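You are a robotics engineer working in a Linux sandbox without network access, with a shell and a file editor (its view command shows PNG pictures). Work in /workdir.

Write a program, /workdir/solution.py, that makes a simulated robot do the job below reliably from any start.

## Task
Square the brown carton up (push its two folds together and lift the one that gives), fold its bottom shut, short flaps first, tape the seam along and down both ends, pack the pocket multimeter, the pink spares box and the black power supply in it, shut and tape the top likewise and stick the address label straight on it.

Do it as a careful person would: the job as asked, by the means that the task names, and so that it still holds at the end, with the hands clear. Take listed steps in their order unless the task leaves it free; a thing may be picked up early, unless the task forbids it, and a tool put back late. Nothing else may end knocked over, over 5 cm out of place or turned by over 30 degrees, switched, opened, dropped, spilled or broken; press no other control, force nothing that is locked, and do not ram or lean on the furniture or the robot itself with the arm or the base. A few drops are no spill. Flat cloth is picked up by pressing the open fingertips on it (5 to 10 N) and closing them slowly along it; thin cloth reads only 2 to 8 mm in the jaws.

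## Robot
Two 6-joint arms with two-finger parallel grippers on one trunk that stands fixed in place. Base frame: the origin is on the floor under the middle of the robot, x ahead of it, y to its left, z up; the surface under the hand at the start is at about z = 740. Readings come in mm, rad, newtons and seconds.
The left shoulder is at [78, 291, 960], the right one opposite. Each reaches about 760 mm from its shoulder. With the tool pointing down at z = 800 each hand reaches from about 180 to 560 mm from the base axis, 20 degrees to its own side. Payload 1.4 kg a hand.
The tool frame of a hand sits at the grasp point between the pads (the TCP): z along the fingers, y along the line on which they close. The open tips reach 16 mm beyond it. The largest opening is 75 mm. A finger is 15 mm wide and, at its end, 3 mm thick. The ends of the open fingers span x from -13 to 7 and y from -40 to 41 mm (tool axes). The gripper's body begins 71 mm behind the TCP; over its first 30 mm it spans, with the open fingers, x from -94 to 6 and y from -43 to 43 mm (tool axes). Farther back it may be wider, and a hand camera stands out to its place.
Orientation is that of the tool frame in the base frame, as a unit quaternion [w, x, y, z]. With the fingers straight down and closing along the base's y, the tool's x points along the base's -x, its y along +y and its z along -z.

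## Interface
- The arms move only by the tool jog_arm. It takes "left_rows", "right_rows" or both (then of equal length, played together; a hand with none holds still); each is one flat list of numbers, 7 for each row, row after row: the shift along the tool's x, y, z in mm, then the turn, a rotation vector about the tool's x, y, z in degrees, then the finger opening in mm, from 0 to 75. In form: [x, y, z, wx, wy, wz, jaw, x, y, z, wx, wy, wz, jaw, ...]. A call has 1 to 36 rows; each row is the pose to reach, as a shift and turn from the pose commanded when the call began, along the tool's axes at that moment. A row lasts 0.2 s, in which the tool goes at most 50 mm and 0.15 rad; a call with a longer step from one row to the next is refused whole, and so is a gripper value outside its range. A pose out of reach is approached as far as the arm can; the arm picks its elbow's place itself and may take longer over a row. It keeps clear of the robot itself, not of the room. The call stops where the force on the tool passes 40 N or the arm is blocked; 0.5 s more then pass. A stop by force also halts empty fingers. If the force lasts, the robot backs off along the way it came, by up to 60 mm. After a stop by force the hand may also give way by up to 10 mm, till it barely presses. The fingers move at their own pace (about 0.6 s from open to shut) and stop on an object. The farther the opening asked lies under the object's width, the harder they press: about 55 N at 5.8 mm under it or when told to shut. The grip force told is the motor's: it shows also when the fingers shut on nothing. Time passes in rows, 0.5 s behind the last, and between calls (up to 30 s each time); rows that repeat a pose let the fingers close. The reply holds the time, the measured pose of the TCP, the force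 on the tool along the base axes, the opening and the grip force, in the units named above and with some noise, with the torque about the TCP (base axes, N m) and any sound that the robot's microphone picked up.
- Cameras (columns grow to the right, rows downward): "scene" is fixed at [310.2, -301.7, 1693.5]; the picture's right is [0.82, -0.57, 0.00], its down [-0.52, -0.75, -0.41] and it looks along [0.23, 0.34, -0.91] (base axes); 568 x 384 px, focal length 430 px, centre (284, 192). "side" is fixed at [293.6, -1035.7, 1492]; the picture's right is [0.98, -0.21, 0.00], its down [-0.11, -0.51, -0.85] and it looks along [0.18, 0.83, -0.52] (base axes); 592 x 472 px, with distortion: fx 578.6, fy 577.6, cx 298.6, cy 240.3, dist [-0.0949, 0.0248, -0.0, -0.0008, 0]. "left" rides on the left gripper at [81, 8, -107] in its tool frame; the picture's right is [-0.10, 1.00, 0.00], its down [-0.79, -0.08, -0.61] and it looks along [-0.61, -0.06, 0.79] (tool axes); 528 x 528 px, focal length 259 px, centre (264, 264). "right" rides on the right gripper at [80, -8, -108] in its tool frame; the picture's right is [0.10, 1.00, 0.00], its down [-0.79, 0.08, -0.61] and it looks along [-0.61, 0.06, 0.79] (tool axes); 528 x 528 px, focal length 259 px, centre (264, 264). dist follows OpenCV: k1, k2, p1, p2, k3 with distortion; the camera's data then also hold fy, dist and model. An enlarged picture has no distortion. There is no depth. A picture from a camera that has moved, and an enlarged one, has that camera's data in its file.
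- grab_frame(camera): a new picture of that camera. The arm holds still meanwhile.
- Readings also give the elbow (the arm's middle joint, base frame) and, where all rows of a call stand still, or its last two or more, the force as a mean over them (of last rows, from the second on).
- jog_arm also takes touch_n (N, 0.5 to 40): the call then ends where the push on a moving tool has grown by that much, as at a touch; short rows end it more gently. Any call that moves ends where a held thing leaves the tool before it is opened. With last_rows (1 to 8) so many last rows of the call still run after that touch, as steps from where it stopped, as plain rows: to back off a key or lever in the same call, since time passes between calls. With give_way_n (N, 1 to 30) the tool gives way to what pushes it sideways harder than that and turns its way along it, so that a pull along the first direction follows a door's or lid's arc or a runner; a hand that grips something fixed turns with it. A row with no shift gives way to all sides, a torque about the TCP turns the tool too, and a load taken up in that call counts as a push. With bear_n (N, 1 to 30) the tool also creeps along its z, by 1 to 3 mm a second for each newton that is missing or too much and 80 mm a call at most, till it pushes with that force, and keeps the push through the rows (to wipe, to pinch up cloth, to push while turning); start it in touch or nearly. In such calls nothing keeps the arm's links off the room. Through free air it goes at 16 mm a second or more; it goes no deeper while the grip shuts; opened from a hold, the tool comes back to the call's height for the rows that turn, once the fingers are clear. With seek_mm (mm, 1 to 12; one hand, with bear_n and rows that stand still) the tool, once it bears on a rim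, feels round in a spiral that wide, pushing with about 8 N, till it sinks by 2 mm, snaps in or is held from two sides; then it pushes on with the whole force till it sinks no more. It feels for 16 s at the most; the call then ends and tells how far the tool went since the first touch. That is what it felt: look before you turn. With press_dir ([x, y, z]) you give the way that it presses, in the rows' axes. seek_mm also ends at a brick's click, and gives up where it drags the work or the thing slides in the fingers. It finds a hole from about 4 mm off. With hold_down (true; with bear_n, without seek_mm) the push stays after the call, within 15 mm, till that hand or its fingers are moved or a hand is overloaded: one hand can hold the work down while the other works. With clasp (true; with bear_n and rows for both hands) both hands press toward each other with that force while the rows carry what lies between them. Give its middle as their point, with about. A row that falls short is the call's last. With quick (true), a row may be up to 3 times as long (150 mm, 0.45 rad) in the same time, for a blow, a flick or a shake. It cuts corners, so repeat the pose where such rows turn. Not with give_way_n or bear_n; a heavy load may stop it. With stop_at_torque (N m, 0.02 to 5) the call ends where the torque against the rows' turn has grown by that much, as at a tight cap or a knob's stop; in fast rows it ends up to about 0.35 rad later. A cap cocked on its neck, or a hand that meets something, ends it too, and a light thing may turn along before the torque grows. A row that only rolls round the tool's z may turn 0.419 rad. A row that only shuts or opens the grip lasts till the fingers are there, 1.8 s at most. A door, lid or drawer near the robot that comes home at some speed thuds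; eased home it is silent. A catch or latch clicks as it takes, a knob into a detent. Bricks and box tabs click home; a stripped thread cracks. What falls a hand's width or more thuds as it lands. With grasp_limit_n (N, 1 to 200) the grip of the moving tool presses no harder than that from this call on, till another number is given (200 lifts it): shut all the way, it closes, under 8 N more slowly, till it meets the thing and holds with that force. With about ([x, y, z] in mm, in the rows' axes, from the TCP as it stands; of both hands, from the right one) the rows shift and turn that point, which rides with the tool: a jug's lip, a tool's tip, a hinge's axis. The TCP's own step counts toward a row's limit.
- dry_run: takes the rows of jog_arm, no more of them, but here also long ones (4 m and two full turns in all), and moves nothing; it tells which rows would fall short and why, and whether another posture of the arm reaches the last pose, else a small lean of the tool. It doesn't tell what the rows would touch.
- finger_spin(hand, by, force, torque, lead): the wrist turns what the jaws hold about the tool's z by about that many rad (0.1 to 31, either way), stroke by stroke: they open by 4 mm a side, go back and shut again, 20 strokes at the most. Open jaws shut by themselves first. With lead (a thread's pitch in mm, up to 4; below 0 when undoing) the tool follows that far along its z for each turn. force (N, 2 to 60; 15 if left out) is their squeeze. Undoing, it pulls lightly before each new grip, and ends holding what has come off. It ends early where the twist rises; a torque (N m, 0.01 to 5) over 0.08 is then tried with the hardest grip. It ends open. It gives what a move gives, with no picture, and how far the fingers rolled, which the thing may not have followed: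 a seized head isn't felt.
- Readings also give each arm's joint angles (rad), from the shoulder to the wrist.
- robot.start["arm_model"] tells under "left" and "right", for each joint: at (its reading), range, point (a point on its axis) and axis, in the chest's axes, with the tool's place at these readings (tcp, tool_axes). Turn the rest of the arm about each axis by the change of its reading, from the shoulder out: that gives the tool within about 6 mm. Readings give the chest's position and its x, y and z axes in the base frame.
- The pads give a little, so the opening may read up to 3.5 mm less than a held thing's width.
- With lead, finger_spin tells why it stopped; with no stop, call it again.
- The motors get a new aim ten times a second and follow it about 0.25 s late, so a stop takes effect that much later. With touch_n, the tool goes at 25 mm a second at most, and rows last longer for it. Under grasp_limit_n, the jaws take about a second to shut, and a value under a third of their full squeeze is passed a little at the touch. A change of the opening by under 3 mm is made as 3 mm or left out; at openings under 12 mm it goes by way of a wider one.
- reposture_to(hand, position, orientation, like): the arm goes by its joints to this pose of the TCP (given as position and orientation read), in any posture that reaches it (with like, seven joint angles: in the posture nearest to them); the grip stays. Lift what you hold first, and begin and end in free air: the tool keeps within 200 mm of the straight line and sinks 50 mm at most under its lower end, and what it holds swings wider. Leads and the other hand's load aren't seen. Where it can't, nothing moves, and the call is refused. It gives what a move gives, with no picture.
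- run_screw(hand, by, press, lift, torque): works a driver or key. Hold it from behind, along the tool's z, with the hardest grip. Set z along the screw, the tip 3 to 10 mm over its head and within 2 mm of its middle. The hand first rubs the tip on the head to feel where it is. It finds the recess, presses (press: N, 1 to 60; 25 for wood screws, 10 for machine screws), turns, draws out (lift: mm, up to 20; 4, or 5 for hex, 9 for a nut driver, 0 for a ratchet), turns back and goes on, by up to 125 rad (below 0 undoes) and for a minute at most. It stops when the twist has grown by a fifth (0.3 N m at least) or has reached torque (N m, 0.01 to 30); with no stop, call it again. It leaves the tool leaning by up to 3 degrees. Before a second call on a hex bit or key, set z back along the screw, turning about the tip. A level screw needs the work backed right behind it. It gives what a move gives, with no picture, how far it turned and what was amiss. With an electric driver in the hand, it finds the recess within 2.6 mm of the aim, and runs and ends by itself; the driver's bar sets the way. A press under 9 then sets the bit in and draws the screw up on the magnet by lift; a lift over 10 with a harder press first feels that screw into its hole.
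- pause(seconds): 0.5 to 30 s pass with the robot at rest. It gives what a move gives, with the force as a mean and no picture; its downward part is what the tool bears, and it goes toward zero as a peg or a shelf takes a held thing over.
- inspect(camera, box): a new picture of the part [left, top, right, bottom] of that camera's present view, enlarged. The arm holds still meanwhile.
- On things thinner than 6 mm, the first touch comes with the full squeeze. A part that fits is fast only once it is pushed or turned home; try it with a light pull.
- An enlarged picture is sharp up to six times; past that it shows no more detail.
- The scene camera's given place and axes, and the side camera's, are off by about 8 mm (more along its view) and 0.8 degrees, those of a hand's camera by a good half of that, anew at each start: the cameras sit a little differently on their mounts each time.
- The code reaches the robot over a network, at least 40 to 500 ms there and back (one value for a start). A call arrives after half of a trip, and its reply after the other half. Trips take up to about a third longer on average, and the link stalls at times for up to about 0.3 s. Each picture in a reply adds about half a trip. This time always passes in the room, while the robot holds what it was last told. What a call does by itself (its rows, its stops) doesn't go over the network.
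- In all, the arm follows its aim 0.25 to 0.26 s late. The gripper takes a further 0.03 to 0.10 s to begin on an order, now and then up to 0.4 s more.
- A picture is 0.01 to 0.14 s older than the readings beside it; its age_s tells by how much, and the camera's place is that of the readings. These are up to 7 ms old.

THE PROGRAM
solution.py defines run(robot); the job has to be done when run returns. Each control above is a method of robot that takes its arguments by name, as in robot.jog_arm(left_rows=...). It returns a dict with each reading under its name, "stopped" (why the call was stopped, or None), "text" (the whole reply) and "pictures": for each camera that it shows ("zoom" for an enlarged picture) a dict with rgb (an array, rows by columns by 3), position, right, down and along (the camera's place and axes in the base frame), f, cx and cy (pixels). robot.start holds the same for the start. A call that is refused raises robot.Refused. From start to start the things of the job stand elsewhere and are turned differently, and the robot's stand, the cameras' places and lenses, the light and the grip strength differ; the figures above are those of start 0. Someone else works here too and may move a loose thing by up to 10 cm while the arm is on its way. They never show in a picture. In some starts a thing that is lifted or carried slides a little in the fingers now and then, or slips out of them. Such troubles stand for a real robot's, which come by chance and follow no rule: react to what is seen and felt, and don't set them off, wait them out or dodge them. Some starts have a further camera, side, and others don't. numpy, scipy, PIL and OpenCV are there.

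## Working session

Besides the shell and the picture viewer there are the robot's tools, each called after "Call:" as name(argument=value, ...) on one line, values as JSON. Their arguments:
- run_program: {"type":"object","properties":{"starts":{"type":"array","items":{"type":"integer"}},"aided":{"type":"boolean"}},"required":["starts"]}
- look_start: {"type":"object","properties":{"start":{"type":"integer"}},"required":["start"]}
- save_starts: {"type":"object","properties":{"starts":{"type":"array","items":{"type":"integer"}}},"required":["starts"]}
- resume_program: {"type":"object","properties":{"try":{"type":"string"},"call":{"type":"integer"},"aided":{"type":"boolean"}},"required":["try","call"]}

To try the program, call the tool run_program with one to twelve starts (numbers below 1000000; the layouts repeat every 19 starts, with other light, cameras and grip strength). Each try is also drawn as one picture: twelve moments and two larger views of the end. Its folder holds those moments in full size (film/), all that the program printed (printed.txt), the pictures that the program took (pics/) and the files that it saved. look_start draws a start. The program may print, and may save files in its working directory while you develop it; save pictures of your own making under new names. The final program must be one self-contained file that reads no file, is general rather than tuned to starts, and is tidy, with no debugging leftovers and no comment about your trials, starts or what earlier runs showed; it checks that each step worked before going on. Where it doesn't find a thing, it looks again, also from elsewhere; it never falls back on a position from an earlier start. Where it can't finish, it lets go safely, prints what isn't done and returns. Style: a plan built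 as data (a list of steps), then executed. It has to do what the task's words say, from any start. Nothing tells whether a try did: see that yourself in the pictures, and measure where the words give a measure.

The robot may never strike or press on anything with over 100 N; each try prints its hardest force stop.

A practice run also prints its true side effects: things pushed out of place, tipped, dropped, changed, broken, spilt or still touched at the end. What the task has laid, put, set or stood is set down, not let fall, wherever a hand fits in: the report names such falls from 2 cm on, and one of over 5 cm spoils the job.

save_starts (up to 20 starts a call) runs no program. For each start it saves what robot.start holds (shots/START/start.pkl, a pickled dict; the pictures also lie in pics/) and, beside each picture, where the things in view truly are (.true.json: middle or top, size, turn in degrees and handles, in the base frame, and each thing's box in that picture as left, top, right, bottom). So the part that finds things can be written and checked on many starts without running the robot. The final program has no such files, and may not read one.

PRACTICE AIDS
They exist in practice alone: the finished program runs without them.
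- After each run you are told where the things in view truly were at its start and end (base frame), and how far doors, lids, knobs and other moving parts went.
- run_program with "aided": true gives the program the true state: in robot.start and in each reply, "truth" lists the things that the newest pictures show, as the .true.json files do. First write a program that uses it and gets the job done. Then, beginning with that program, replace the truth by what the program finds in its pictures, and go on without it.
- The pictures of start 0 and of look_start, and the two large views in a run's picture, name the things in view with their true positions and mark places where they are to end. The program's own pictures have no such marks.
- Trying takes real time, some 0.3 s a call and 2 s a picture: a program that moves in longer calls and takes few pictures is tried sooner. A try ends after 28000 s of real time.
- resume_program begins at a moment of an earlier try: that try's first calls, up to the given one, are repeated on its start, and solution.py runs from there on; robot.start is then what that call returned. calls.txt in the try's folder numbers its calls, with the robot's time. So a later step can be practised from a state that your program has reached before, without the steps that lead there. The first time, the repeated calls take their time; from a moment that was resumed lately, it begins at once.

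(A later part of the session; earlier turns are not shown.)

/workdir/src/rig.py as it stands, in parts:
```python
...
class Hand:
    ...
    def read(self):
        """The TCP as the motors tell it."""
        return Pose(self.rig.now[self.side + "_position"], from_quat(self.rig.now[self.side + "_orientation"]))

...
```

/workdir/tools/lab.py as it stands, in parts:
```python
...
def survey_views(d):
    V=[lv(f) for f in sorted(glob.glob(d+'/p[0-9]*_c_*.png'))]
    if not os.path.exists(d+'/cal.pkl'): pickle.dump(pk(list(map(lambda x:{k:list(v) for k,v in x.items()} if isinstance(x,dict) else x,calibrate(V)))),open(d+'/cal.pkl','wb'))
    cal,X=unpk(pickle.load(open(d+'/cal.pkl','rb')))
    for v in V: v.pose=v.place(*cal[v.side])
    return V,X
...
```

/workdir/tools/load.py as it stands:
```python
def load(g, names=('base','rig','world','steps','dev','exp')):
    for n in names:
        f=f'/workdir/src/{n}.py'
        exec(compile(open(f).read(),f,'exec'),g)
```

```bash
cd /workdir && cat src/dev.py tools/load.py tools/fake.py tools/lab.py tools/show.sh tools/mont.py solution.py
```

```text
# development helpers (never part of the final program)
import json, pickle, os, time, sys
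from PIL import Image
np.set_printoptions(precision=1, suppress=True, linewidth=200)
_log = open('log.txt', 'a')
def L(*a):
    print(*a, file=_log); _log.flush()
_n = [0]
def savepic(pic, name, rig=None, truth=None):
    Image.fromarray(pic['rgb']).save(name + '.png')
    d = {k: v for k, v in pic.items() if k != 'rgb'}
    if rig is not None:
        d['now'] = {k: v for k, v in rig.now.items() if k not in ('pictures', 'truth', 'text')}
    d['truth'] = truth
    pickle.dump(d, open(name + '.pkl', 'wb'))
def proj(pic, P):
    d = np.asarray(P, float) - pic['position']
    z = d @ np.asarray(pic['along'])
    return np.stack([pic['cx'] + pic['f'] * (d @ np.asarray(pic['right'])) / z, pic['cy'] + pic['f'] * (d @ np.asarray(pic['down'])) / z], -1)
FIX = {}; TR = {}
def fixed_cam(rig, cam):
    if cam not in FIX:
        FIX[cam] = rig.robot.start.get('pictures', {}).get(cam) or rig.robot.grab_frame(camera=cam)['pictures'][cam]
    return FIX[cam]
def snap(rig, name, cam='side', at=None, size=250):
    if at is None:
        r = rig.robot.grab_frame(camera=cam); pic = r['pictures'][cam]
    else:
        base = fixed_cam(rig, cam) if cam in ('side', 'scene') else rig.robot.grab_frame(camera=cam)['pictures'][cam]
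        u = proj(base, at); H, W = base['rgb'].shape[:2]
        s = base['f'] * size / np.linalg.norm(np.asarray(at) - base['position'])
        sy = s * H / W
        u = [min(max(u[0], s), W - s), min(max(u[1], sy), H - sy)]
        box = [max(0, u[0] - s), max(0, u[1] - sy), min(W, u[0] + s), min(H, u[1] + sy)]
        r = rig.robot.inspect(camera=cam, box=[int(round(b)) for b in box]); pic = r['pictures']['zoom']
    _n[0] += 1
    savepic(pic, f'p{_n[0]:02d}_{name}_{cam}', rig, list(TR.values()))
    return pic
CALLS = []
class Counted:
    def __init__(self, robot, n=0):
        self._r, self.n = robot, n
        self.start, self.Refused = robot.start, robot.Refused
    def __getattr__(self, name):
        f = getattr(self._r, name)
        def call(**k):
            self.n += 1
            r = f(**k)
            for x in (r.get('truth') or []): TR[x['name']] = x
            if r.get('stopped') or 'out of reach' in r.get('text', ''): L('   !! call', self.n, r.get('stopped'), [l for l in r['text'].splitlines() if 'reach' in l][:1])
            if r.get('sound'): L('   sound', self.n, r['sound'])
            return r
        return call
def pk(o):
    return ('P', o.p, o.R) if isinstance(o, Pose) else {k: pk(v) for k, v in o.items()} if isinstance(o, dict) else [pk(v) for v in o] if isinstance(o, list) else ('O', type(o).__name__, pk({k: v for k, v in o.__dict__.items() if k not in ('rig', 'robot')})) if type(o).__name__ in globals() and hasattr(o, '__dict__') and not isinstance(o, np.ndarray) else o
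def unpk(o):
    if isinstance(o, tuple) and len(o) == 3 and isinstance(o[0], str) and o[0] == 'P': return Pose(o[1], o[2])
    if isinstance(o, tuple) and len(o) == 3 and isinstance(o[0], str) and o[0] == 'O':
        x = globals()[o[1]].__new__(globals()[o[1]]); x.__dict__.update(unpk(o[2])); return x
    return {k: unpk(v) for k, v in o.items()} if isinstance(o, dict) else [unpk(v) for v in o] if isinstance(o, list) else o
def mark(rig, name, **state):
    pickle.dump(dict(n=rig.robot.n, hands=pk(rig.hands), now={k: v for k, v in rig.now.items() if k != 'pictures'}, tr=TR, fix=FIX, state=pk(state)), open(f'mark_{name}.pkl', 'wb'))
    L(f'MARK {name} call {rig.robot.n}')
def begin(robot, run=None, name=None):
    if run is None:
        rig = Rig(Counted(robot)); TR.update({x['name']: x for x in robot.start.get('truth') or []})
        for c in ('side', 'scene'):
            if c in robot.start['pictures']: FIX[c] = robot.start['pictures'][c]
        return rig, {}
    import glob
    m = pickle.load(open(glob.glob(f'/workdir/runs/{run}*/mark_{name}.pkl')[0], 'rb'))
    rig = Rig.__new__(Rig); rig.robot = Counted(robot, m['n']); rig.now = m['now']
    rig.hands = unpk(m['hands']); rig.left, rig.right = rig.hands['left'], rig.hands['right']
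    for h in rig.hands.values(): h.rig = rig; h.carried = getattr(h, 'carried', None)
    rig.world = {'table': [TABLE_TOP], 'stand': [STAND]}
    TR.update(m['tr']); FIX.update(m['fix'])
    return rig, unpk(m['state'])
def flaps():
    return ' '.join(f"{''.join(w[0] if w not in ('bottom','back') else ('B' if w=='bottom' else 'k') for w in n.split()[2:4])}={x['now']:.0f}" for n,x in sorted(TR.items()) if 'now' in x and abs(x['now'])>0.6 and 'back wall' not in n and 'right wall' not in n)
def line(rig, tag, sides=SIDES):
    c = TR.get('brown carton', {})
    for s in sides:
        h = rig.hands[s]; CALLS.append((s, h.aim.p, h.aim.R, h.read.p, h.read.R, rig.now.get(s + '_mean force', rig.now[s + '_force']), rig.now[s + '_wrist_torque']))
    L(tag, *(f"""{s[0]} m{np.round(rig.hands[s].miss).astype(int)} F{np.round(rig.now.get(s+"_mean force",rig.now[s+"_force"])).astype(int)}""".replace('  ',' ').replace('[ ','[') for s in sides), flaps(), 'C', *(int(v) for v in [*c.get('centre',()),c.get('yaw',0),c.get('tilt',0)]))
def carton_truth():
    ci=TR['brown carton inside']; u=heading(ci['yaw']); t=heading(ci['yaw']+90)
    c=vec(*ci['top'])+t*42; c[2]=TABLE
    return c,u,t
def true_world(rig):
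    for n in ('pocket multimeter','pink spares box','black power supply','label feeder','address label'):
        x=TR.get(n)
        if x: rig.world[n]=[Box(level(x['centre'],x['yaw']),x['size'])]
def load(g, names=('base','rig','world','steps','dev','exp')):
    for n in names:
        f=f'/workdir/src/{n}.py'
        exec(compile(open(f).read(),f,'exec'),g)
# dry run of solution.py on an ideal robot: catches slips and unreachable rows
import sys,os,runpy,pickle,shutil,json,glob
import numpy as np
shutil.rmtree('/tmp/fake',ignore_errors=True); os.makedirs('/tmp/fake'); os.chdir('/tmp/fake')
g=runpy.run_path('/workdir/solution.py'); G=g['run'].__globals__
n=int(sys.argv[1]) if len(sys.argv)>1 else 10
class Fake:
    class Refused(Exception): pass
    def __init__(s):
        s.start=pickle.load(open(f'/workdir/shots/{n}/start.pkl','rb')); s.now=dict(s.start); s.k=0
        s.start['truth']=[x for c in('scene','side') for x in json.load(open(f'/workdir/shots/{n}/pics/000_{c}.true.json'))['things']]
    def rig(s):
        f=sys._getframe()
        while f:
            for v in f.f_locals.values():
                if type(v).__name__=='Rig': return v
            f=f.f_back
    def put(s,side,p,jaw=None):
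        s.now[side+'_position']=p.p.tolist(); s.now[side+'_orientation']=G['to_quat'](p.R)
        if jaw is not None: s.now[side+'_grip_width']=jaw
    def out(s): return {**s.now,'stopped':None,'text':'','pictures':{**s.start['pictures'],'zoom':s.start['pictures']['scene']},'truth':[]}
    def jog_arm(s,**k):
        rig=s.rig(); s.k+=1; s.now={**rig.now}
        for side in ('left','right'):
            if side+'_rows' in k:
                h=rig.hands[side]; R=np.reshape(k[side+'_rows'],(-1,7)); P=[h.aim@G['Pose'](r[:3],G['from_rotvec'](np.radians(r[3:6]))) for r in R]
                room=[G['joints_for'](side,p.p,p.R) for p in P]; i=int(np.argmin([r[1] for r in room]))
                if room[i][1]<0.03: print('LOW ROOM',side,'call',s.k,'row',i,round(room[i][1],2),P[i].p,np.degrees(room[i][0]),[f.f_lineno for f in [sys._getframe(j) for j in range(3,6)]])
                s.put(side,h.goal@h.tool.inv(),R[-1,6])
        return s.out()
    def reposture_to(s,hand,position,orientation,**k):
        s.now={**s.rig().now}; s.put(hand,G['Pose'](position,G['from_quat'](orientation))); return s.out()
    def __getattr__(s,name):
        def f(**k): s.now={**s.rig().now}; return s.out()
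        return f
g['run'](Fake()); print('fake ok')
import sys,os,glob,time; os.chdir('/tmp/w'); sys.path.insert(0,'/workdir/tools')
from load import load; load(globals(),('base','rig','world','cam','find','dev'))
def lv(f):
    d=pickle.load(open(f[:-4]+'.pkl','rb')); d['rgb']=np.array(Image.open(f).convert('RGB')); s='left' if 'left' in os.path.basename(f) else 'right'; n=d['now']
    rd=lambda s:Pose(n[s+'_position'],from_quat(n[s+'_orientation']))
    v=View(d,s,rd(s),d.get('balls',np.vstack([arm_balls(k,rd(k),75) for k in SIDES]))); v.truth={x['name']:x for x in d['truth']}
    if 'pose' in d: v.pose=Pose(*d['pose'])
    return v
def survey_views(d):
    V=[lv(f) for f in sorted(glob.glob(d+'/p[0-9]*_c_*.png'))]
    if not os.path.exists(d+'/cal.pkl'): pickle.dump(pk(list(map(lambda x:{k:list(v) for k,v in x.items()} if isinstance(x,dict) else x,calibrate(V)))),open(d+'/cal.pkl','wb'))
    cal,X=unpk(pickle.load(open(d+'/cal.pkl','rb')))
    for v in V: v.pose=v.place(*cal[v.side])
    return V,X
def tile(ims,cols,scale=1,out='/workdir/v/a.png'):
    w=max(i.shape[1] for i in ims);h=max(i.shape[0] for i in ims); rows=(len(ims)+cols-1)//cols
    W=np.zeros((h*rows,w*cols,3),np.uint8)
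    for j,i in enumerate(ims): W[(j//cols)*h:(j//cols)*h+i.shape[0],(j%cols)*w:(j%cols)*w+i.shape[1]]=i
    Image.fromarray(W).resize((int(W.shape[1]*scale),int(W.shape[0]*scale)),Image.LANCZOS).save(out)
def dots(v,P,k=1,im=None,col=(0,255,0)):
    if im is None: im=cv2.resize(v.rgb,None,fx=k,fy=k,interpolation=cv2.INTER_CUBIC).copy()
    for u in (v.project(P)+.5)*k-.5:
        if np.abs(u).max()<3000: cv2.circle(im,tuple(np.round(u*16).astype(int).tolist()),12,col,-1,cv2.LINE_AA,4)
    return im
#!/bin/bash
# show.sh [cols] [scale] [glob]: print the last run's log and tile its pictures
cd /workdir; d=$(ls -d runs/* | tail -1); echo $d; cut -c1-${W:-230} $d/log.txt; grep -A12 Traceback $d/printed.txt | tail -8
ls $d/${3:-p[0-9]*}.png >/dev/null 2>&1 && python3 tools/mont.py v/a.png ${1:-4} ${2:-0.7} $d/${3:-p[0-9]*}.png
import sys
from PIL import Image
def mont(files,out,cols=2,scale=1.0):
    ims=[Image.open(f).convert('RGB') for f in files]
    w=int(max(i.width for i in ims)*scale);h=int(max(i.height for i in ims)*scale)
    rows=(len(ims)+cols-1)//cols
    W=Image.new('RGB',(w*cols,h*rows))
    for j,i in enumerate(ims):
        W.paste(i.resize((int(i.width*scale),int(i.height*scale)),Image.LANCZOS),((j%cols)*w,(j//cols)*h))
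    W.save(out)
if __name__=='__main__':
    mont(sys.argv[4:],sys.argv[1],int(sys.argv[2]),float(sys.argv[3]))
import sys; sys.path.insert(0,'/workdir/tools')
from load import load; load(globals())
def run(robot):
    rig,S=begin(robot); job=Job(rig,S); dice=np.random.default_rng(1)
    rig.world['leaflet']=[block(Pose((0,0,0)),(620,1000),(-600,100),(740,1020))]; rig.world['low']=[block(Pose((0,0,0)),(150,1000),(-900,600),(740,830))]
    park(job,'left','right'); snap(rig,'s','scene')
    for side in SIDES:
        hand=rig.hands[side]; poses=[]
        while len(poses)<18:
            p=vec(dice.uniform(250,560),dice.uniform(-350,200) if side=='left' else dice.uniform(-350,120),dice.uniform(850,1040)); aim=vec(dice.uniform(450,700),dice.uniform(-200,150),760)
            d=unit(aim-p); R=frame(d,x=-heading(dice.uniform(-180,180))+UP*0.5)@rot((0,1,0),25); g=Pose(p,R)
            if hand.reach(g)>0.2 and hand.room(g,75)>15 and R[2,2]<-0.3: poses.append(g)
        order=[poses.pop()]
        while poses: poses.sort(key=lambda g:norm((joints(side,g)-joints(side,order[-1]))*SWEEP)); order.append(poses.pop(0))
        for g in order+[order[-3],order[0]]:
            rig.travel(side,g,75,rest=3); snap(rig,'c',side)
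        park(job,side)
```

```bash
cd /workdir; cat runs/017*/solution.py | head -60; cat runs/019*/solution.py | head -80
```

```text
import sys; sys.path.insert(0,'/workdir/tools')
from load import load; load(globals())
def drag(rig,c,u,c2,u2):
    off={'left':-70,'right':190}
    A={s:easy(s,c+u*off[s]+UP*9) for s in SIDES}
    up=lambda D,h:{s:D[s]+UP*h for s in SIDES}
    rig.go({**up(A,100),'left_jaw':0,'right_jaw':0},up(A,20)); line(rig,'over')
    rig.go(up(A,-5),speed=40); line(rig,'touch')
    z={s:rig.hands[s].pose.p[2] for s in SIDES}
    for k in (0,.5,1,1,1):
        uk=heading(bearing(u)+k*wrap(bearing(u2)-bearing(u))); ck=c+(c2-c)*k
        B={s:Pose((*(ck+uk*off[s])[:2],rig.hands[s].pose.p[2]),A[s].R) for s in SIDES}
        rig.go({**B,'left_push':-UP*4,'right_push':-UP*4},speed=60); line(rig,'drag')
        if k:
            for h in rig.hands.values(): h.trim(UP)
    for h in rig.hands.values(): h.bias*=0
    rig.go({'left_push':0*UP,'right_push':0*UP},up(B,100)); line(rig,'off')
def run(robot):
    rig,S=begin(robot); c,u,t=carton_truth()
    for s in SIDES: rig.sync(s,rig.hands[s].goal); L(rig.now['text'][:200].replace('\n',' '))
    line(rig,'sync')
    drag(rig,c,u,vec(400,-130,TABLE),heading(-90)); c,u,t=carton_truth()
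    mark(rig,'dragged')
import sys; sys.path.insert(0,'/workdir/tools')
from load import load; load(globals())
def run(robot):
    rig,S=begin(robot,'017','dragged'); c,u,t=carton_truth(); l,r=rig.left,rig.right
    R={'left':frame(u*sin(35)-UP*cos(35),x=-t),'right':frame(-u*sin(20)-UP*cos(20),x=-t)}
    P={'left':c-u*121,'right':c+u*272-t*10}
    G={s:Pose(P[s],R[s]) for s in SIDES}; up=lambda D,h:{s:D[s]+UP*h for s in SIDES}
    L([reach(s,G[s]) for s in SIDES])
    rig.go(up(G,90),up(G,25)); rig.go(up(G,-3),speed=30); line(rig,'down')
    z0={s:rig.hands[s].pose.p[2] for s in SIDES}; L(z0)
    lv=lambda g,z:Pose((*g.p[:2],z),g.R)
    rig.go({'left':lv(G['left'],z0['left']),'left_push':-UP*3,'right':lv(G['right'],z0['right']+10)},{'right':lv(G['right'],z0['right']+6.5)},speed=30); line(rig,'set')
    d=lambda: L('   dist',round(norm(r.pose.p-l.pose.p),1),vec(*(rig.hands[s].pose.p[2]-z0[s] for s in SIDES)))
    r.trim(); rig.go({'right':r.goal}); line(rig,'trim'); rig.go({'right':r.goal+(-u*30)},speed=30); line(rig,'in'); d()
    for h in (l,r): h.goal=Pose(h.pose.p,h.goal.R)
    rig.go({'right_push':-u*6,'left_push':u*5-UP*3},speed=40); line(rig,'in'); d()
    A0,B0=l.pose.p,r.pose.p; span=norm(B0-A0)
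    def folds(th,be):
        f=lambda th,be:(u*220*(1-cos(be))+UP*220*sin(be),u*(220+150*cos(th-be))+UP*150*sin(th-be))
        (a,b),(a0,b0)=f(th,be),f(2,0)
        return A0+a-a0,B0+b-b0
    def to(th,be,F,down=0):
        a,b=folds(th,be); n=unit(b-a)
        rig.go({'left':Pose(a,R['left']),'right':Pose(b,R['right']),'left_push':n*F-UP*down,'right_push':-n*F},speed=70); line(rig,f'th{th} be{be} F{F}')
        L('    want',round(norm(b-a),1),'got',round(norm(r.pose.p-l.pose.p),1))
    to(2,0,12,3); to(12,0,14,3); to(22,0,18,3); to(35,0,18,3)
    snap(rig,'up','side',c+u*75,280)
    mark(rig,'given',c=c,u=u,t=t,R=R,A0=A0,B0=B0,z0=z0)
    for th,be,F in ((50,0,15),(65,0,12),(80,0,10),(95,10,9),(110,25,8),(125,40,8),(137,52,8)):
        to(th,be,F)
        if th in (80,137): snap(rig,'bend','side',c+UP*100,300)
    mark(rig,'bent',c=c,u=u,t=t,R=R,A0=A0,B0=B0,z0=z0)
    for th,be,F in ((125,37,6),(110,20,3),(95,5,1),(90,0,0)): to(th,be,F)
    rig.go({'left':l.goal+(-u*10+UP*30),'right':r.goal+(u*30+UP*10)}); line(rig,'free'); snap(rig,'free','side',c+UP*100,300)
    rig.pause(5); line(rig,'later')
    mark(rig,'square')
```

View /workdir/start0/pics/000_scene.png

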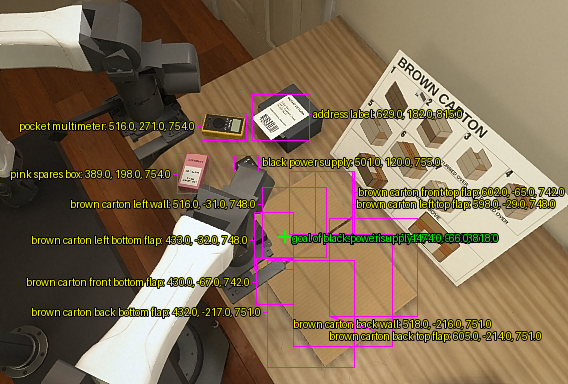

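```bash
cd /workdir && cat tools/kfit.py; cat tools/sfm.py | head -60; ls runs/045_start10 | head -8; python3 - <<'E'
import pickle
s=pickle.load(open('/workdir/shots/0/start.pkl','rb'))
print(s.keys()); print(s['arm_model']['left'])
E
```

```text
from sfm import *
def torques(side,q):
    """gravity torque features: for hand mass, forearm mass"""
    P=lambda q:np.array([(pose_for(side,q)@vec(-35,0,-120))[2], UPPER*math.cos(q[1])+0.6*FORE*math.cos(q[1]+q[2]-FORE_BEND), 0.5*UPPER*math.cos(q[1])])
    g=np.array([(P(q+np.eye(6)[k]*1e-5)-P(q))/1e-5 for k in range(6)])/1000*9.81
    return -g@vec(1.0,1.2,1.5)
def fit(d,kind):
    V=load_run(d); s=pickle.load(open(d+'/sfm.pkl','rb')); free=[v.told@Pose(y[:3],from_rotvec(y[3:])) for v,y in zip(V,s['x'].reshape(-1,6))]
    n=np.bincount(s['cam'],s['e']<1); T=[torques(v.side,v.q) for v in V]
    def model(x):
        out=[]
        for v,t in zip(V,T):
            y=x[7:].reshape(2,-1)[int(v.side=='right')]; q=v.q+y[:6]
            if 'g' in kind: q=q+y[12:18]*t
            if 'b' in kind: q=q+y[18:24]*np.tanh(t/0.05)
            b=Pose(y[24:27],from_rotvec(y[27:30])) if 'B' in kind else Pose((0,0,0)); sh=Pose((60,300 if v.side=='left' else -300,960))
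            out.append(sh@b@sh.inv()@pose_for(v.side,q)@(pose_for(v.side,v.q).inv()@v.told)@Pose(y[6:9],from_rotvec(y[9:12])))
        return out
    sig=np.r_[[30]*3,[.05]*3,.03,np.tile(np.r_[[.04]*6,[5]*3,[.01]*3,[.02]*6,[.01]*6,[3]*3,[.01]*3],2)]
    def res(x):
        G=from_rotvec(x[3:6]); c=vec(450,0,900)
        return np.array([np.r_[G@(f.p-c)*(1+x[6])+c+x[:3]-m.p,np.degrees(rotvec(G@f.R@m.R.T))] for f,m in zip(free,model(x))])
    W=np.sqrt(np.clip(n/100,0.1,1))[:,None]*np.r_[[1]*3,[5]*3]
    r=least_squares(lambda x:np.r_[(res(x)*W).ravel(),x/sig],np.zeros(len(sig)),x_scale=sig,loss='soft_l1',f_scale=2,max_nfev=12); x=r.x; R=res(x)
    print(d,kind,'pos',np.percentile(np.linalg.norm(R[:,:3],axis=1),[50,90]),'deg',np.round(np.percentile(np.linalg.norm(R[:,3:],axis=1),[50,90]),2).tolist())
    for y in x[7:].reshape(2,-1): print('   dq',np.degrees(y[:6]),'mount',y[6:9],np.degrees(y[9:12]),*(['g',np.degrees(y[12:18]).round(2).tolist()] if 'g' in kind else []),*(['b',np.degrees(y[18:24]).round(2).tolist()] if 'b' in kind else []))
    return V,free,model(x),R,T
if __name__=='__main__':
    for d in sorted(glob.glob('runs/045*')):
        for kind in sys.argv[1:]: fit(d,kind)
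import sys,time; sys.path.insert(0,'/workdir/tools')
from off import *
from scipy.sparse.csgraph import connected_components
from scipy.sparse import coo_matrix
MASK=np.full((528,528),255,np.uint8)
cv2.fillPoly(MASK,[np.array([(50,528),(50,370),(165,225),(215,225),(225,345),(305,345),(315,225),(365,225),(490,370),(490,528)])],0)
def feats(v,hand=True):
    g=cv2.cvtColor(v.rgb,cv2.COLOR_RGB2GRAY)
    k,d=cv2.SIFT_create(1500,contrastThreshold=0.025,enable_precise_upscale=True).detectAndCompute(g,MASK if hand else None)
    return np.array([p.pt for p in k]),np.sqrt(d/d.sum(1,keepdims=True))
def local(v,uv):
    r=v.rays(uv)@v.pose.R; return r/np.linalg.norm(r,axis=1,keepdims=True)
def tracks(V,F):
    first=np.cumsum([0]+[len(f[0]) for f in F]); links=[]
    for i,j in itertools.combinations(range(len(V)),2):
        S=F[i][1]@F[j][1].T; b=S.argmax(1); top=np.partition(S,-2,axis=1)[:,-2:]
        a=np.nonzero((S.argmax(0)[b]==np.arange(len(b)))&((1-top[:,1])<0.62*(1-top[:,0])))[0]; b=b[a]
        ra,rb=local(V[i],F[i][0][a]),local(V[j],F[j][0][b]); A,B=ra@V[i].pose.R.T,rb@V[j].pose.R.T
        n=np.cross(A,B); base=V[j].pose.p-V[i].pose.p
        ok=np.abs(n@base)<0.15*norm(base)+20*np.linalg.norm(n,axis=1)
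        if ok.sum()<15: continue
        a,b,ra,rb=a[ok],b[ok],ra[ok],rb[ok]
        E,inl=cv2.findEssentialMat(ra[:,:2]/ra[:,2:],rb[:,:2]/rb[:,2:],np.eye(3),cv2.RANSAC,0.999,1.0/259)
        if inl is None or inl.sum()<14: continue
        k=inl.ravel()>0; links.append(np.c_[first[i]+a[k],first[j]+b[k]])
    links=np.vstack(links); _,lab=connected_components(coo_matrix((np.ones(len(links)),links.T),(first[-1],)*2),directed=False)
    cam=np.repeat(np.arange(len(V)),np.diff(first)); cnt=np.bincount(lab); u=np.bincount(np.unique(lab*100+cam)//100)
    keep=(cnt[lab]>=3)&(u[lab]==cnt[lab])
    return cam[keep],np.unique(lab[keep],return_inverse=True)[1],np.vstack([local(v,f[0]) for v,f in zip(V,F)])[keep]
def misses(poses,cam,pt,ray,w):
    C=np.array([p.p for p in poses])[cam]; d=np.einsum('nij,nj->ni',np.array([p.R for p in poses])[cam],ray)
    M=(np.eye(3)-d[:,:,None]*d[:,None,:])*w[:,None,None]; n=pt.max()+1
    acc=lambda X:np.stack([np.bincount(pt,c,n) for c in X.T],1)
    X=np.linalg.solve(acc(M.reshape(-1,9)).reshape(n,3,3)+1e-12*np.eye(3),acc(np.einsum('nij,nj->ni',M,C))[...,None])[...,0]
    e=X[pt]-C; dist=np.linalg.norm(e,axis=1); return (e/dist[:,None]-d)*259,X,dist
def adjust(model,x0,sig,cam,pt,ray,scales=(12,6,3,1.5,1,0.7,0.7,0.7)):
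    x=x0.copy(); w=np.ones(len(cam)); dist=np.full(len(cam),400.)
    for s in scales:
        for _ in range(3):
            r,X,dist=misses(model(x),cam,pt,ray,w*(400/dist)**2); e=np.linalg.norm(r,axis=1); w=1/(1+(e/s)**2)**2+1e-6; dist=np.clip(dist,100,3000)
        ww=w*(400/dist)**2; f=lambda x:(misses(model(x),cam,pt,ray,ww)[0]*np.sqrt(w)[:,None]/s).ravel()
        r=f(x); J=np.array([(f(x+np.eye(len(x))[k]*sig[k]*1e-3)-r)/1e-3 for k in range(len(x))]).T
        H=J.T@J+np.eye(len(x)); x=x-sig*np.linalg.solve(H,J.T@r+(x-x0)/sig)
    return x,e,X,w
def load_run(d):
    fs=sorted(glob.glob(d+'/p[0-9]*_c_*.png')); V=[loadview(f) for f in fs]
    for v,f in zip(V,fs):
        v.side='left' if 'left' in f else 'right'; n=v.meta['now']; v.q=np.delete(n[v.side+'_joint angles'],2); v.tcp=Pose(n[v.side+'_position'],from_quat(n[v.side+'_orientation']))
    return V
if __name__=='__main__':
  for d in sys.argv[1:]:
    t=time.time(); V=load_run(d); F=[feats(v) for v in V]; cam,pt,ray=tracks(V,F); print(d,len(cam),pt.max(),np.bincount(cam),time.time()-t)
    model=lambda x:[v.told@Pose(y[:3],from_rotvec(y[3:])) for v,y in zip(V,x.reshape(-1,6))]
    x,e,X,w=adjust(model,np.zeros(6*len(V)),np.tile([10,10,10,.05,.05,.05],len(V)),cam,pt,ray,(20,12,6,3,1.5,1,.7,.7))
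    print('median',np.median(e),'inl',np.mean(e<1),time.time()-t)
    pickle.dump(dict(cam=cam,pt=pt,ray=ray,x=x,e=e,X=X),open(d+'/sfm.pkl','wb'))
cal.pkl
calls.txt
film
film.png
log.txt
p01_s_scene.pkl
p01_s_scene.png
p02_c_left.pkl
dict_keys(['stopped', 'text', 'clock', 'left_position', 'left_orientation', 'left_force', 'left_wrist_torque', 'left_grip_width', 'left_finger_force', 'left_joint angles', 'left_elbow', 'right_position', 'right_orientation', 'right_force', 'right_wrist_torque', 'right_grip_width', 'right_finger_force', 'right_joint angles', 'right_elbow', 'chest position', 'chest axes', 'pictures', 'arm_model'])
{'at': [0.48904, 0.19705, 0.0, 1.44286, 1.49453, 1.56696, 0.4866], 'range': [[-2.58309, 3.01942], [-1.53589, 2.05949], [0.0, 0.0], [0.03491, 3.05433], [-1.53589, 1.53589], [0.03491, 3.10669], [-2.05949, 2.05949]], 'point': [[60.0, 300.0, -40.9], [77.6, 290.6, 0.0], [77.6, 290.6, 0.0], [123.3, 266.3, 258.9], [342.7, 149.5, 301.8], [378.0, 130.7, 228.1], [343.3, 149.1, 192.5]], 'axis': [[0.0, 0.0, -1.0], [0.4698, 0.8828, 0.0], [0.0, 0.0, 0.0], [0.4698, 0.8828, 0.0], [0.4698, 0.8828, 0.0], [0.8827, -0.4698, 0.0071], [-0.0045, 0.0067, 1.0]], 'slides': [False, False, False, False, False, False, False], 'tcp': [299.9, 148.3, 61.3], 'tool_axes': [[-1.0, 0.0026, -0.0045], [0.0026, 1.0, -0.0066], [0.0045, -0.0067, -1.0]]}
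```

```bash
cd /workdir && ls runs | tr '\n' ' '; echo; for d in runs/*start10; do echo $d $(ls $d | grep -E '^p[0-9]+.*png' | sed 's/.png//; s/^p[0-9]*_//' | tr '\n' ' ' | cut -c1-200); done; python3 - <<'E'
import pickle,numpy as np
np.set_printoptions(precision=2,suppress=True)
for n in range(19):
    s=pickle.load(open(f'/workdir/shots/{n}/start.pkl','rb')); P=s['pictures']
    p=P['scene']; print(n,np.round(p['position']),np.array(p['along']),p['rgb'].shape[:2],round(p['f']),'dist' in p,'|',[ (P[c]['rgb'].shape[:2],round(P[c]['f']),'dist' in P[c]) for c in ('left',)],'side' in P, np.round(s['left_position']),np.round(s['right_position']))
E
```

```text
002_start5 003_start3 003_start7 004_start0 005_start0 006_start6 007_start6 008_start6 009_start6 010_start6 011_start6 012_start1 013_start1 014_start1 015_start10 016_start10 017_start10 018_start10 019_start10 020_start10 021_start10 022_start10 023_start10 024_start10 025_start10 026_start10 027_start10 028_start10 029_start10 030_start10 031_start10 032_start10 033_start10 034_start10 035_start10 036_start10 037_start10 038_start10 039_start10 040_start10 041_start10 042_start10 043_start10 044_start10 045_start10 045_start13 045_start2 
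runs/015_start10 set_left set_right up_side up_left up_right
runs/016_start10 set_left set_right up_side up_left up_right
runs/017_start10
runs/018_start10 up_side bend_side bend_side free_side
runs/019_start10 up_side bend_side bend_side free_side
runs/020_start10
runs/021_start10 clasp_side turn_side turn_side free_side
runs/022_start10 clasp_side lost_side
runs/023_start10 clasp_left clasp_scene lost_side
runs/024_start10 turn_right turn_scene turn_right turn_scene turn_right turn_scene lost_side
runs/025_start10 lost_side
runs/026_start10 held_left
runs/027_start10 turn_side turn_side free_side
runs/028_start10 in_left grip_side up_side down_side off_side
runs/029_start10 in_left grip_side up_side down_side off_side
runs/030_start10 in_left grip_scene up_scene down_scene off_scene
runs/031_start10 down_scene down_scene off_side
runs/032_start10 down_scene
runs/033_start10 long_scene by_side by_scene
runs/034_start10 long_scene by_side by_scene
runs/035_start10 up_side top_side top_scene
runs/036_start10 over_side over_left top_side top_left free_side free_left
runs/037_start10 end_side end_left leg_left leg_left leg_side
runs/038_start10 corner_left leg1_left leg2_left tilt_left away_left away_left
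runs/039_start10 taped_side taped_left laid_side
runs/040_start10 taped_side taped_left clasp_side lift_side
runs/041_start10 taped_left taped_side up_side
runs/042_start10 taped_left up_side
runs/043_start10 in_scene
runs/044_start10
runs/045_start10 s_scene c_left c_left c_left c_left c_left c_left c_left c_left c_left c_left c_left c_left c_left c_left c_left c_left c_left c_left c_left c_left c_right c_right c_right c_right c_right c_right c_ri
0 [ 310. -302. 1694.] [ 0.23  0.34 -0.91] (384, 568) 430 False | [((528, 528), 259, False)] True [ 300.  148. 1021.] [ 316. -109.  956.]
1 [  -19. -1135.  1640.] [ 0.31  0.75 -0.59] (384, 568) 528 False | [((528, 528), 259, False)] True [313. 113. 956.] [ 296. -155.  999.]
2 [ 704. -117. 2182.] [-0.17  0.06 -0.98] (384, 568) 512 False | [((528, 528), 259, False)] True [270. 447. 983.] [ 310. -124.  992.]
3 [ 110.  -33. 1703.] [ 0.3  -0.01 -0.95] (384, 568) 421 False | [((528, 528), 259, False)] True [326.  77. 956.] [ 350. -181.  956.]
4 [  51. -585. 2083.] [ 0.24  0.32 -0.92] (384, 568) 528 False | [((528, 528), 259, False)] True [265.  66. 987.] [ 297. -260. 1001.]
5 [ 663. -284. 1712.] [-0.21  0.06 -0.97] (384, 568) 528 False | [((528, 528), 259, False)] True [274.  18. 956.] [ 309. -246.  956.]
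6 [ 149. -348. 1738.] [ 0.23  0.3  -0.93] (384, 568) 406 False | [((528, 528), 259, False)] True [319. 100. 956.] [ 294. -158. 1010.]
7 [ 316.   38. 1751.] [ 0.15 -0.   -0.99] (384, 568) 391 False | [((528, 528), 259, False)] True [334. 212. 956.] [266. -65. 991.]
8 [ 311.  -34. 1830.] [ 0.12  0.12 -0.99] (384, 568) 416 False | [((528, 528), 259, False)] True [243. 482. 995.] [269. -56. 980.]
9 [  59.  -84. 2061.] [ 0.26 -0.07 -0.96] (384, 568) 528 False | [((528, 528), 259, False)] True [ 264.   69. 1006.] [ 325. -224.  998.]
10 [ 185. -270. 1710.] [ 0.28  0.3  -0.91] (384, 568) 406 False | [((528, 528), 259, False)] True [311. 123. 956.] [322. -87. 956.]
11 [ -42.  186. 2024.] [ 0.3  -0.22 -0.93] (384, 568) 488 False | [((528, 528), 259, False)] True [265.  67. 991.] [ 324. -225.  990.]
12 [ 251.  -93. 1891.] [ 0.2   0.07 -0.98] (384, 568) 417 False | [((528, 528), 259, False)] True [273. 443. 983.] [ 334. -210.  986.]
13 [ 286. -351. 1847.] [ 0.19  0.27 -0.94] (384, 568) 464 False | [((528, 528), 259, False)] True [ 251.  469. 1018.] [320. -96. 956.]
14 [ 680.  -32. 2189.] [-0.14 -0.05 -0.99] (384, 568) 528 False | [((528, 528), 259, False)] True [280. 432. 980.] [ 320. -231. 1020.]
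15 [ 208. -230. 1814.] [ 0.35  0.08 -0.93] (384, 568) 528 False | [((528, 528), 259, False)] True [280. 439. 956.] [ 298. -150. 1017.]
16 [  43. -433. 2108.] [ 0.25  0.27 -0.93] (384, 568) 528 False | [((528, 528), 259, False)] True [278. 437. 979.] [ 351. -180.  956.]
17 [ 274. -260. 1799.] [ 0.25  0.21 -0.95] (384, 568) 476 False | [((528, 528), 259, False)] True [340. 509. 953.] [ 305. -137.  956.]
18 [ 546. -272. 2205.] [-0.03  0.08 -1.  ] (384, 568) 452 False | [((528, 528), 259, False)] True [ 264.   71. 1016.] [ 314. -116.  980.]
```

```bash
cd /workdir && cat > /tmp/w/t1.py <<'E'
exec(open('/workdir/tools/lab.py').read())
V,X=survey_views('/workdir/runs/045_start10')
T={}
for v in V: T.update(v.truth)
for n,x in T.items(): print(n,{k:v for k,v in x.items() if k not in('name','box')})
for d in ('045_start10','045_start13','045_start2'):
    V,X=survey_views('/workdir/runs/'+d)
    k=(X[:,2]>715)&(X[:,2]<738)&(X[:,0]>250)&(X[:,0]<900)
    P=X[k]; A=np.c_[np.ones(len(P)),(P[:,0]-450)/1000,(P[:,1]+100)/1000]
    r=least_squares(lambda c:A@c-P[:,2],[728,0,0],loss='cauchy',f_scale=1); print(d,len(P),r.x,np.histogram(X[:,2],np.arange(720,766,2))[0])
E
python3 /tmp/w/t1.py
```

```text
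brown carton {'centre': [430.0, -145.0, 742.0], 'size': [220.0, 96.0, 4.0], 'yaw': -79.0, 'tilt': 0, 'foot_top_z': [740.0, 743.0]}
pocket multimeter {'centre': [382.0, 202.0, 754.0], 'size': [55.0, 105.0, 29.0], 'yaw': -12.0, 'tilt': 0, 'foot_top_z': [740.0, 769.0]}
brown carton inside {'top': [389.0, -154.0, 818.0], 'size': [208.0, 138.0], 'yaw': -79.0}
pink spares box {'centre': [331.0, 70.0, 754.0], 'size': [50.0, 90.0, 28.0], 'yaw': -5.0, 'tilt': 0, 'foot_top_z': [740.0, 768.0]}
black power supply {'centre': [424.0, 75.0, 755.0], 'size': [45.0, 80.0, 30.0], 'yaw': 140.0, 'tilt': 0, 'foot_top_z': [740.0, 770.0]}
address label {'centre': [557.0, 225.0, 815.0], 'size': [76.0, 114.0, 0.0], 'yaw': -106.0, 'tilt': 0, 'foot_top_z': [814.0, 816.0]}
brown carton left bottom flap {'centre': [343.0, -127.0, 748.0], 'handles': [[318.0, -156.0, 749.0]], 'moves': 'turns', 'axis': [0.19, -0.98, 0.03], 'pivot': [380.0, -120.0, 748.0], 'now': 0.0, 'shut_open': [90.0, 0.0]}
brown carton front bottom flap {'centre': [346.0, -162.0, 742.0], 'handles': [[309.0, -133.0, 742.0]], 'moves': 'turns', 'axis': [-0.19, 0.98, 0.0], 'pivot': [383.0, -155.0, 742.0], 'now': 0.0, 'shut_open': [90.0, 0.0]}
brown carton left wall {'centre': [423.0, -111.0, 748.0], 'moves': 'turns', 'axis': [-0.98, -0.19, 0.0], 'pivot': [438.0, -185.0, 749.0], 'now': 2.0, 'shut_open': [90.0, 0.0]}
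brown carton left top flap {'centre': [504.0, -95.0, 748.0], 'handles': [[534.0, -89.0, 748.0]], 'moves': 'turns', 'axis': [-0.19, 0.98, -0.03], 'pivot': [467.0, -102.0, 748.0], 'now': 0.0, 'shut_open': [90.0, 0.0]}
brown carton front top flap {'centre': [515.0, -129.0, 742.0], 'handles': [[544.0, -123.0, 742.0]], 'moves': 'turns', 'axis': [0.19, -0.98, 0.0], 'pivot': [478.0, -136.0, 742.0], 'now': 0.0, 'shut_open': [90.0, 0.0]}
brown carton back bottom flap {'centre': [374.0, -309.0, 751.0], 'handles': [[352.0, -350.0, 751.0]], 'moves': 'turns', 'axis': [0.19, -0.98, 0.0], 'pivot': [412.0, -302.0, 751.0], 'now': 0.0, 'shut_open': [90.0, 0.0]}
brown carton back wall {'centre': [459.0, -293.0, 751.0], 'moves': 'turns', 'axis': [-0.98, -0.19, 0.0], 'pivot': [480.0, -400.0, 749.0], 'now': 178.0, 'shut_open': [90.0, 0.0]}
label feeder {'centre': [582.0, 218.0, 777.0], 'size': [120.0, 118.0, 75.0], 'yaw': -106.0, 'tilt': 0, 'foot_top_z': [740.0, 815.0]}
brown carton right bottom flap {'centre': [385.0, -343.0, 744.0], 'handles': [[351.0, -325.0, 744.0]], 'moves': 'turns', 'axis': [-0.19, 0.98, -0.03], 'pivot': [423.0, -336.0, 744.0], 'now': -0.0, 'shut_open': [90.0, 0.0]}
brown carton right wall {'centre': [466.0, -327.0, 744.0], 'moves': 'turns', 'axis': [-0.98, -0.19, 0.0], 'pivot': [451.0, -253.0, 743.0], 'now': 2.0, 'shut_open': [90.0, 0.0]}
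brown carton back top flap {'centre': [544.0, -276.0, 751.0], 'handles': [[573.0, -270.0, 751.0]], 'moves': 'turns', 'axis': [-0.19, 0.98, 0.0], 'pivot': [506.0, -283.0, 751.0], 'now': 0.0, 'shut_open': [90.0, 0.0]}
blue tape gun {'centre': [481.0, -481.0, 769.0], 'size': [307.0, 125.0, 58.0], 'yaw': 35.0, 'tilt': 0, 'foot_top_z': [740.0, 798.0], 'handles': [[415.0, -550.0, 769.0]]}
carton leaflet {'centre': [777.0, -143.0, 873.0], 'size': [420.0, 193.0, 265.0], 'yaw': -87.0, 'tilt': 0, 'foot_top_z': [740.0, 1005.0]}
045_start10 166 [732.3 -16.1  -0.6] [ 5 11 15 20 26 27 23 21 19 21 14  5  9  6  6  1  8 11 28 24 21 51]
045_start13 111 [732.4 -19.8  -6.6] [ 5  4 12 11 17 15 16 16 17 14 10  9  8 11  8  5  8 27 59 28 23  8]
045_start2 189 [730.9 -11.4   8.7] [11 12 18 22 24 24 22 20 28 15 10 11  5  4  6 13 13 21 16 10 13 20]
```

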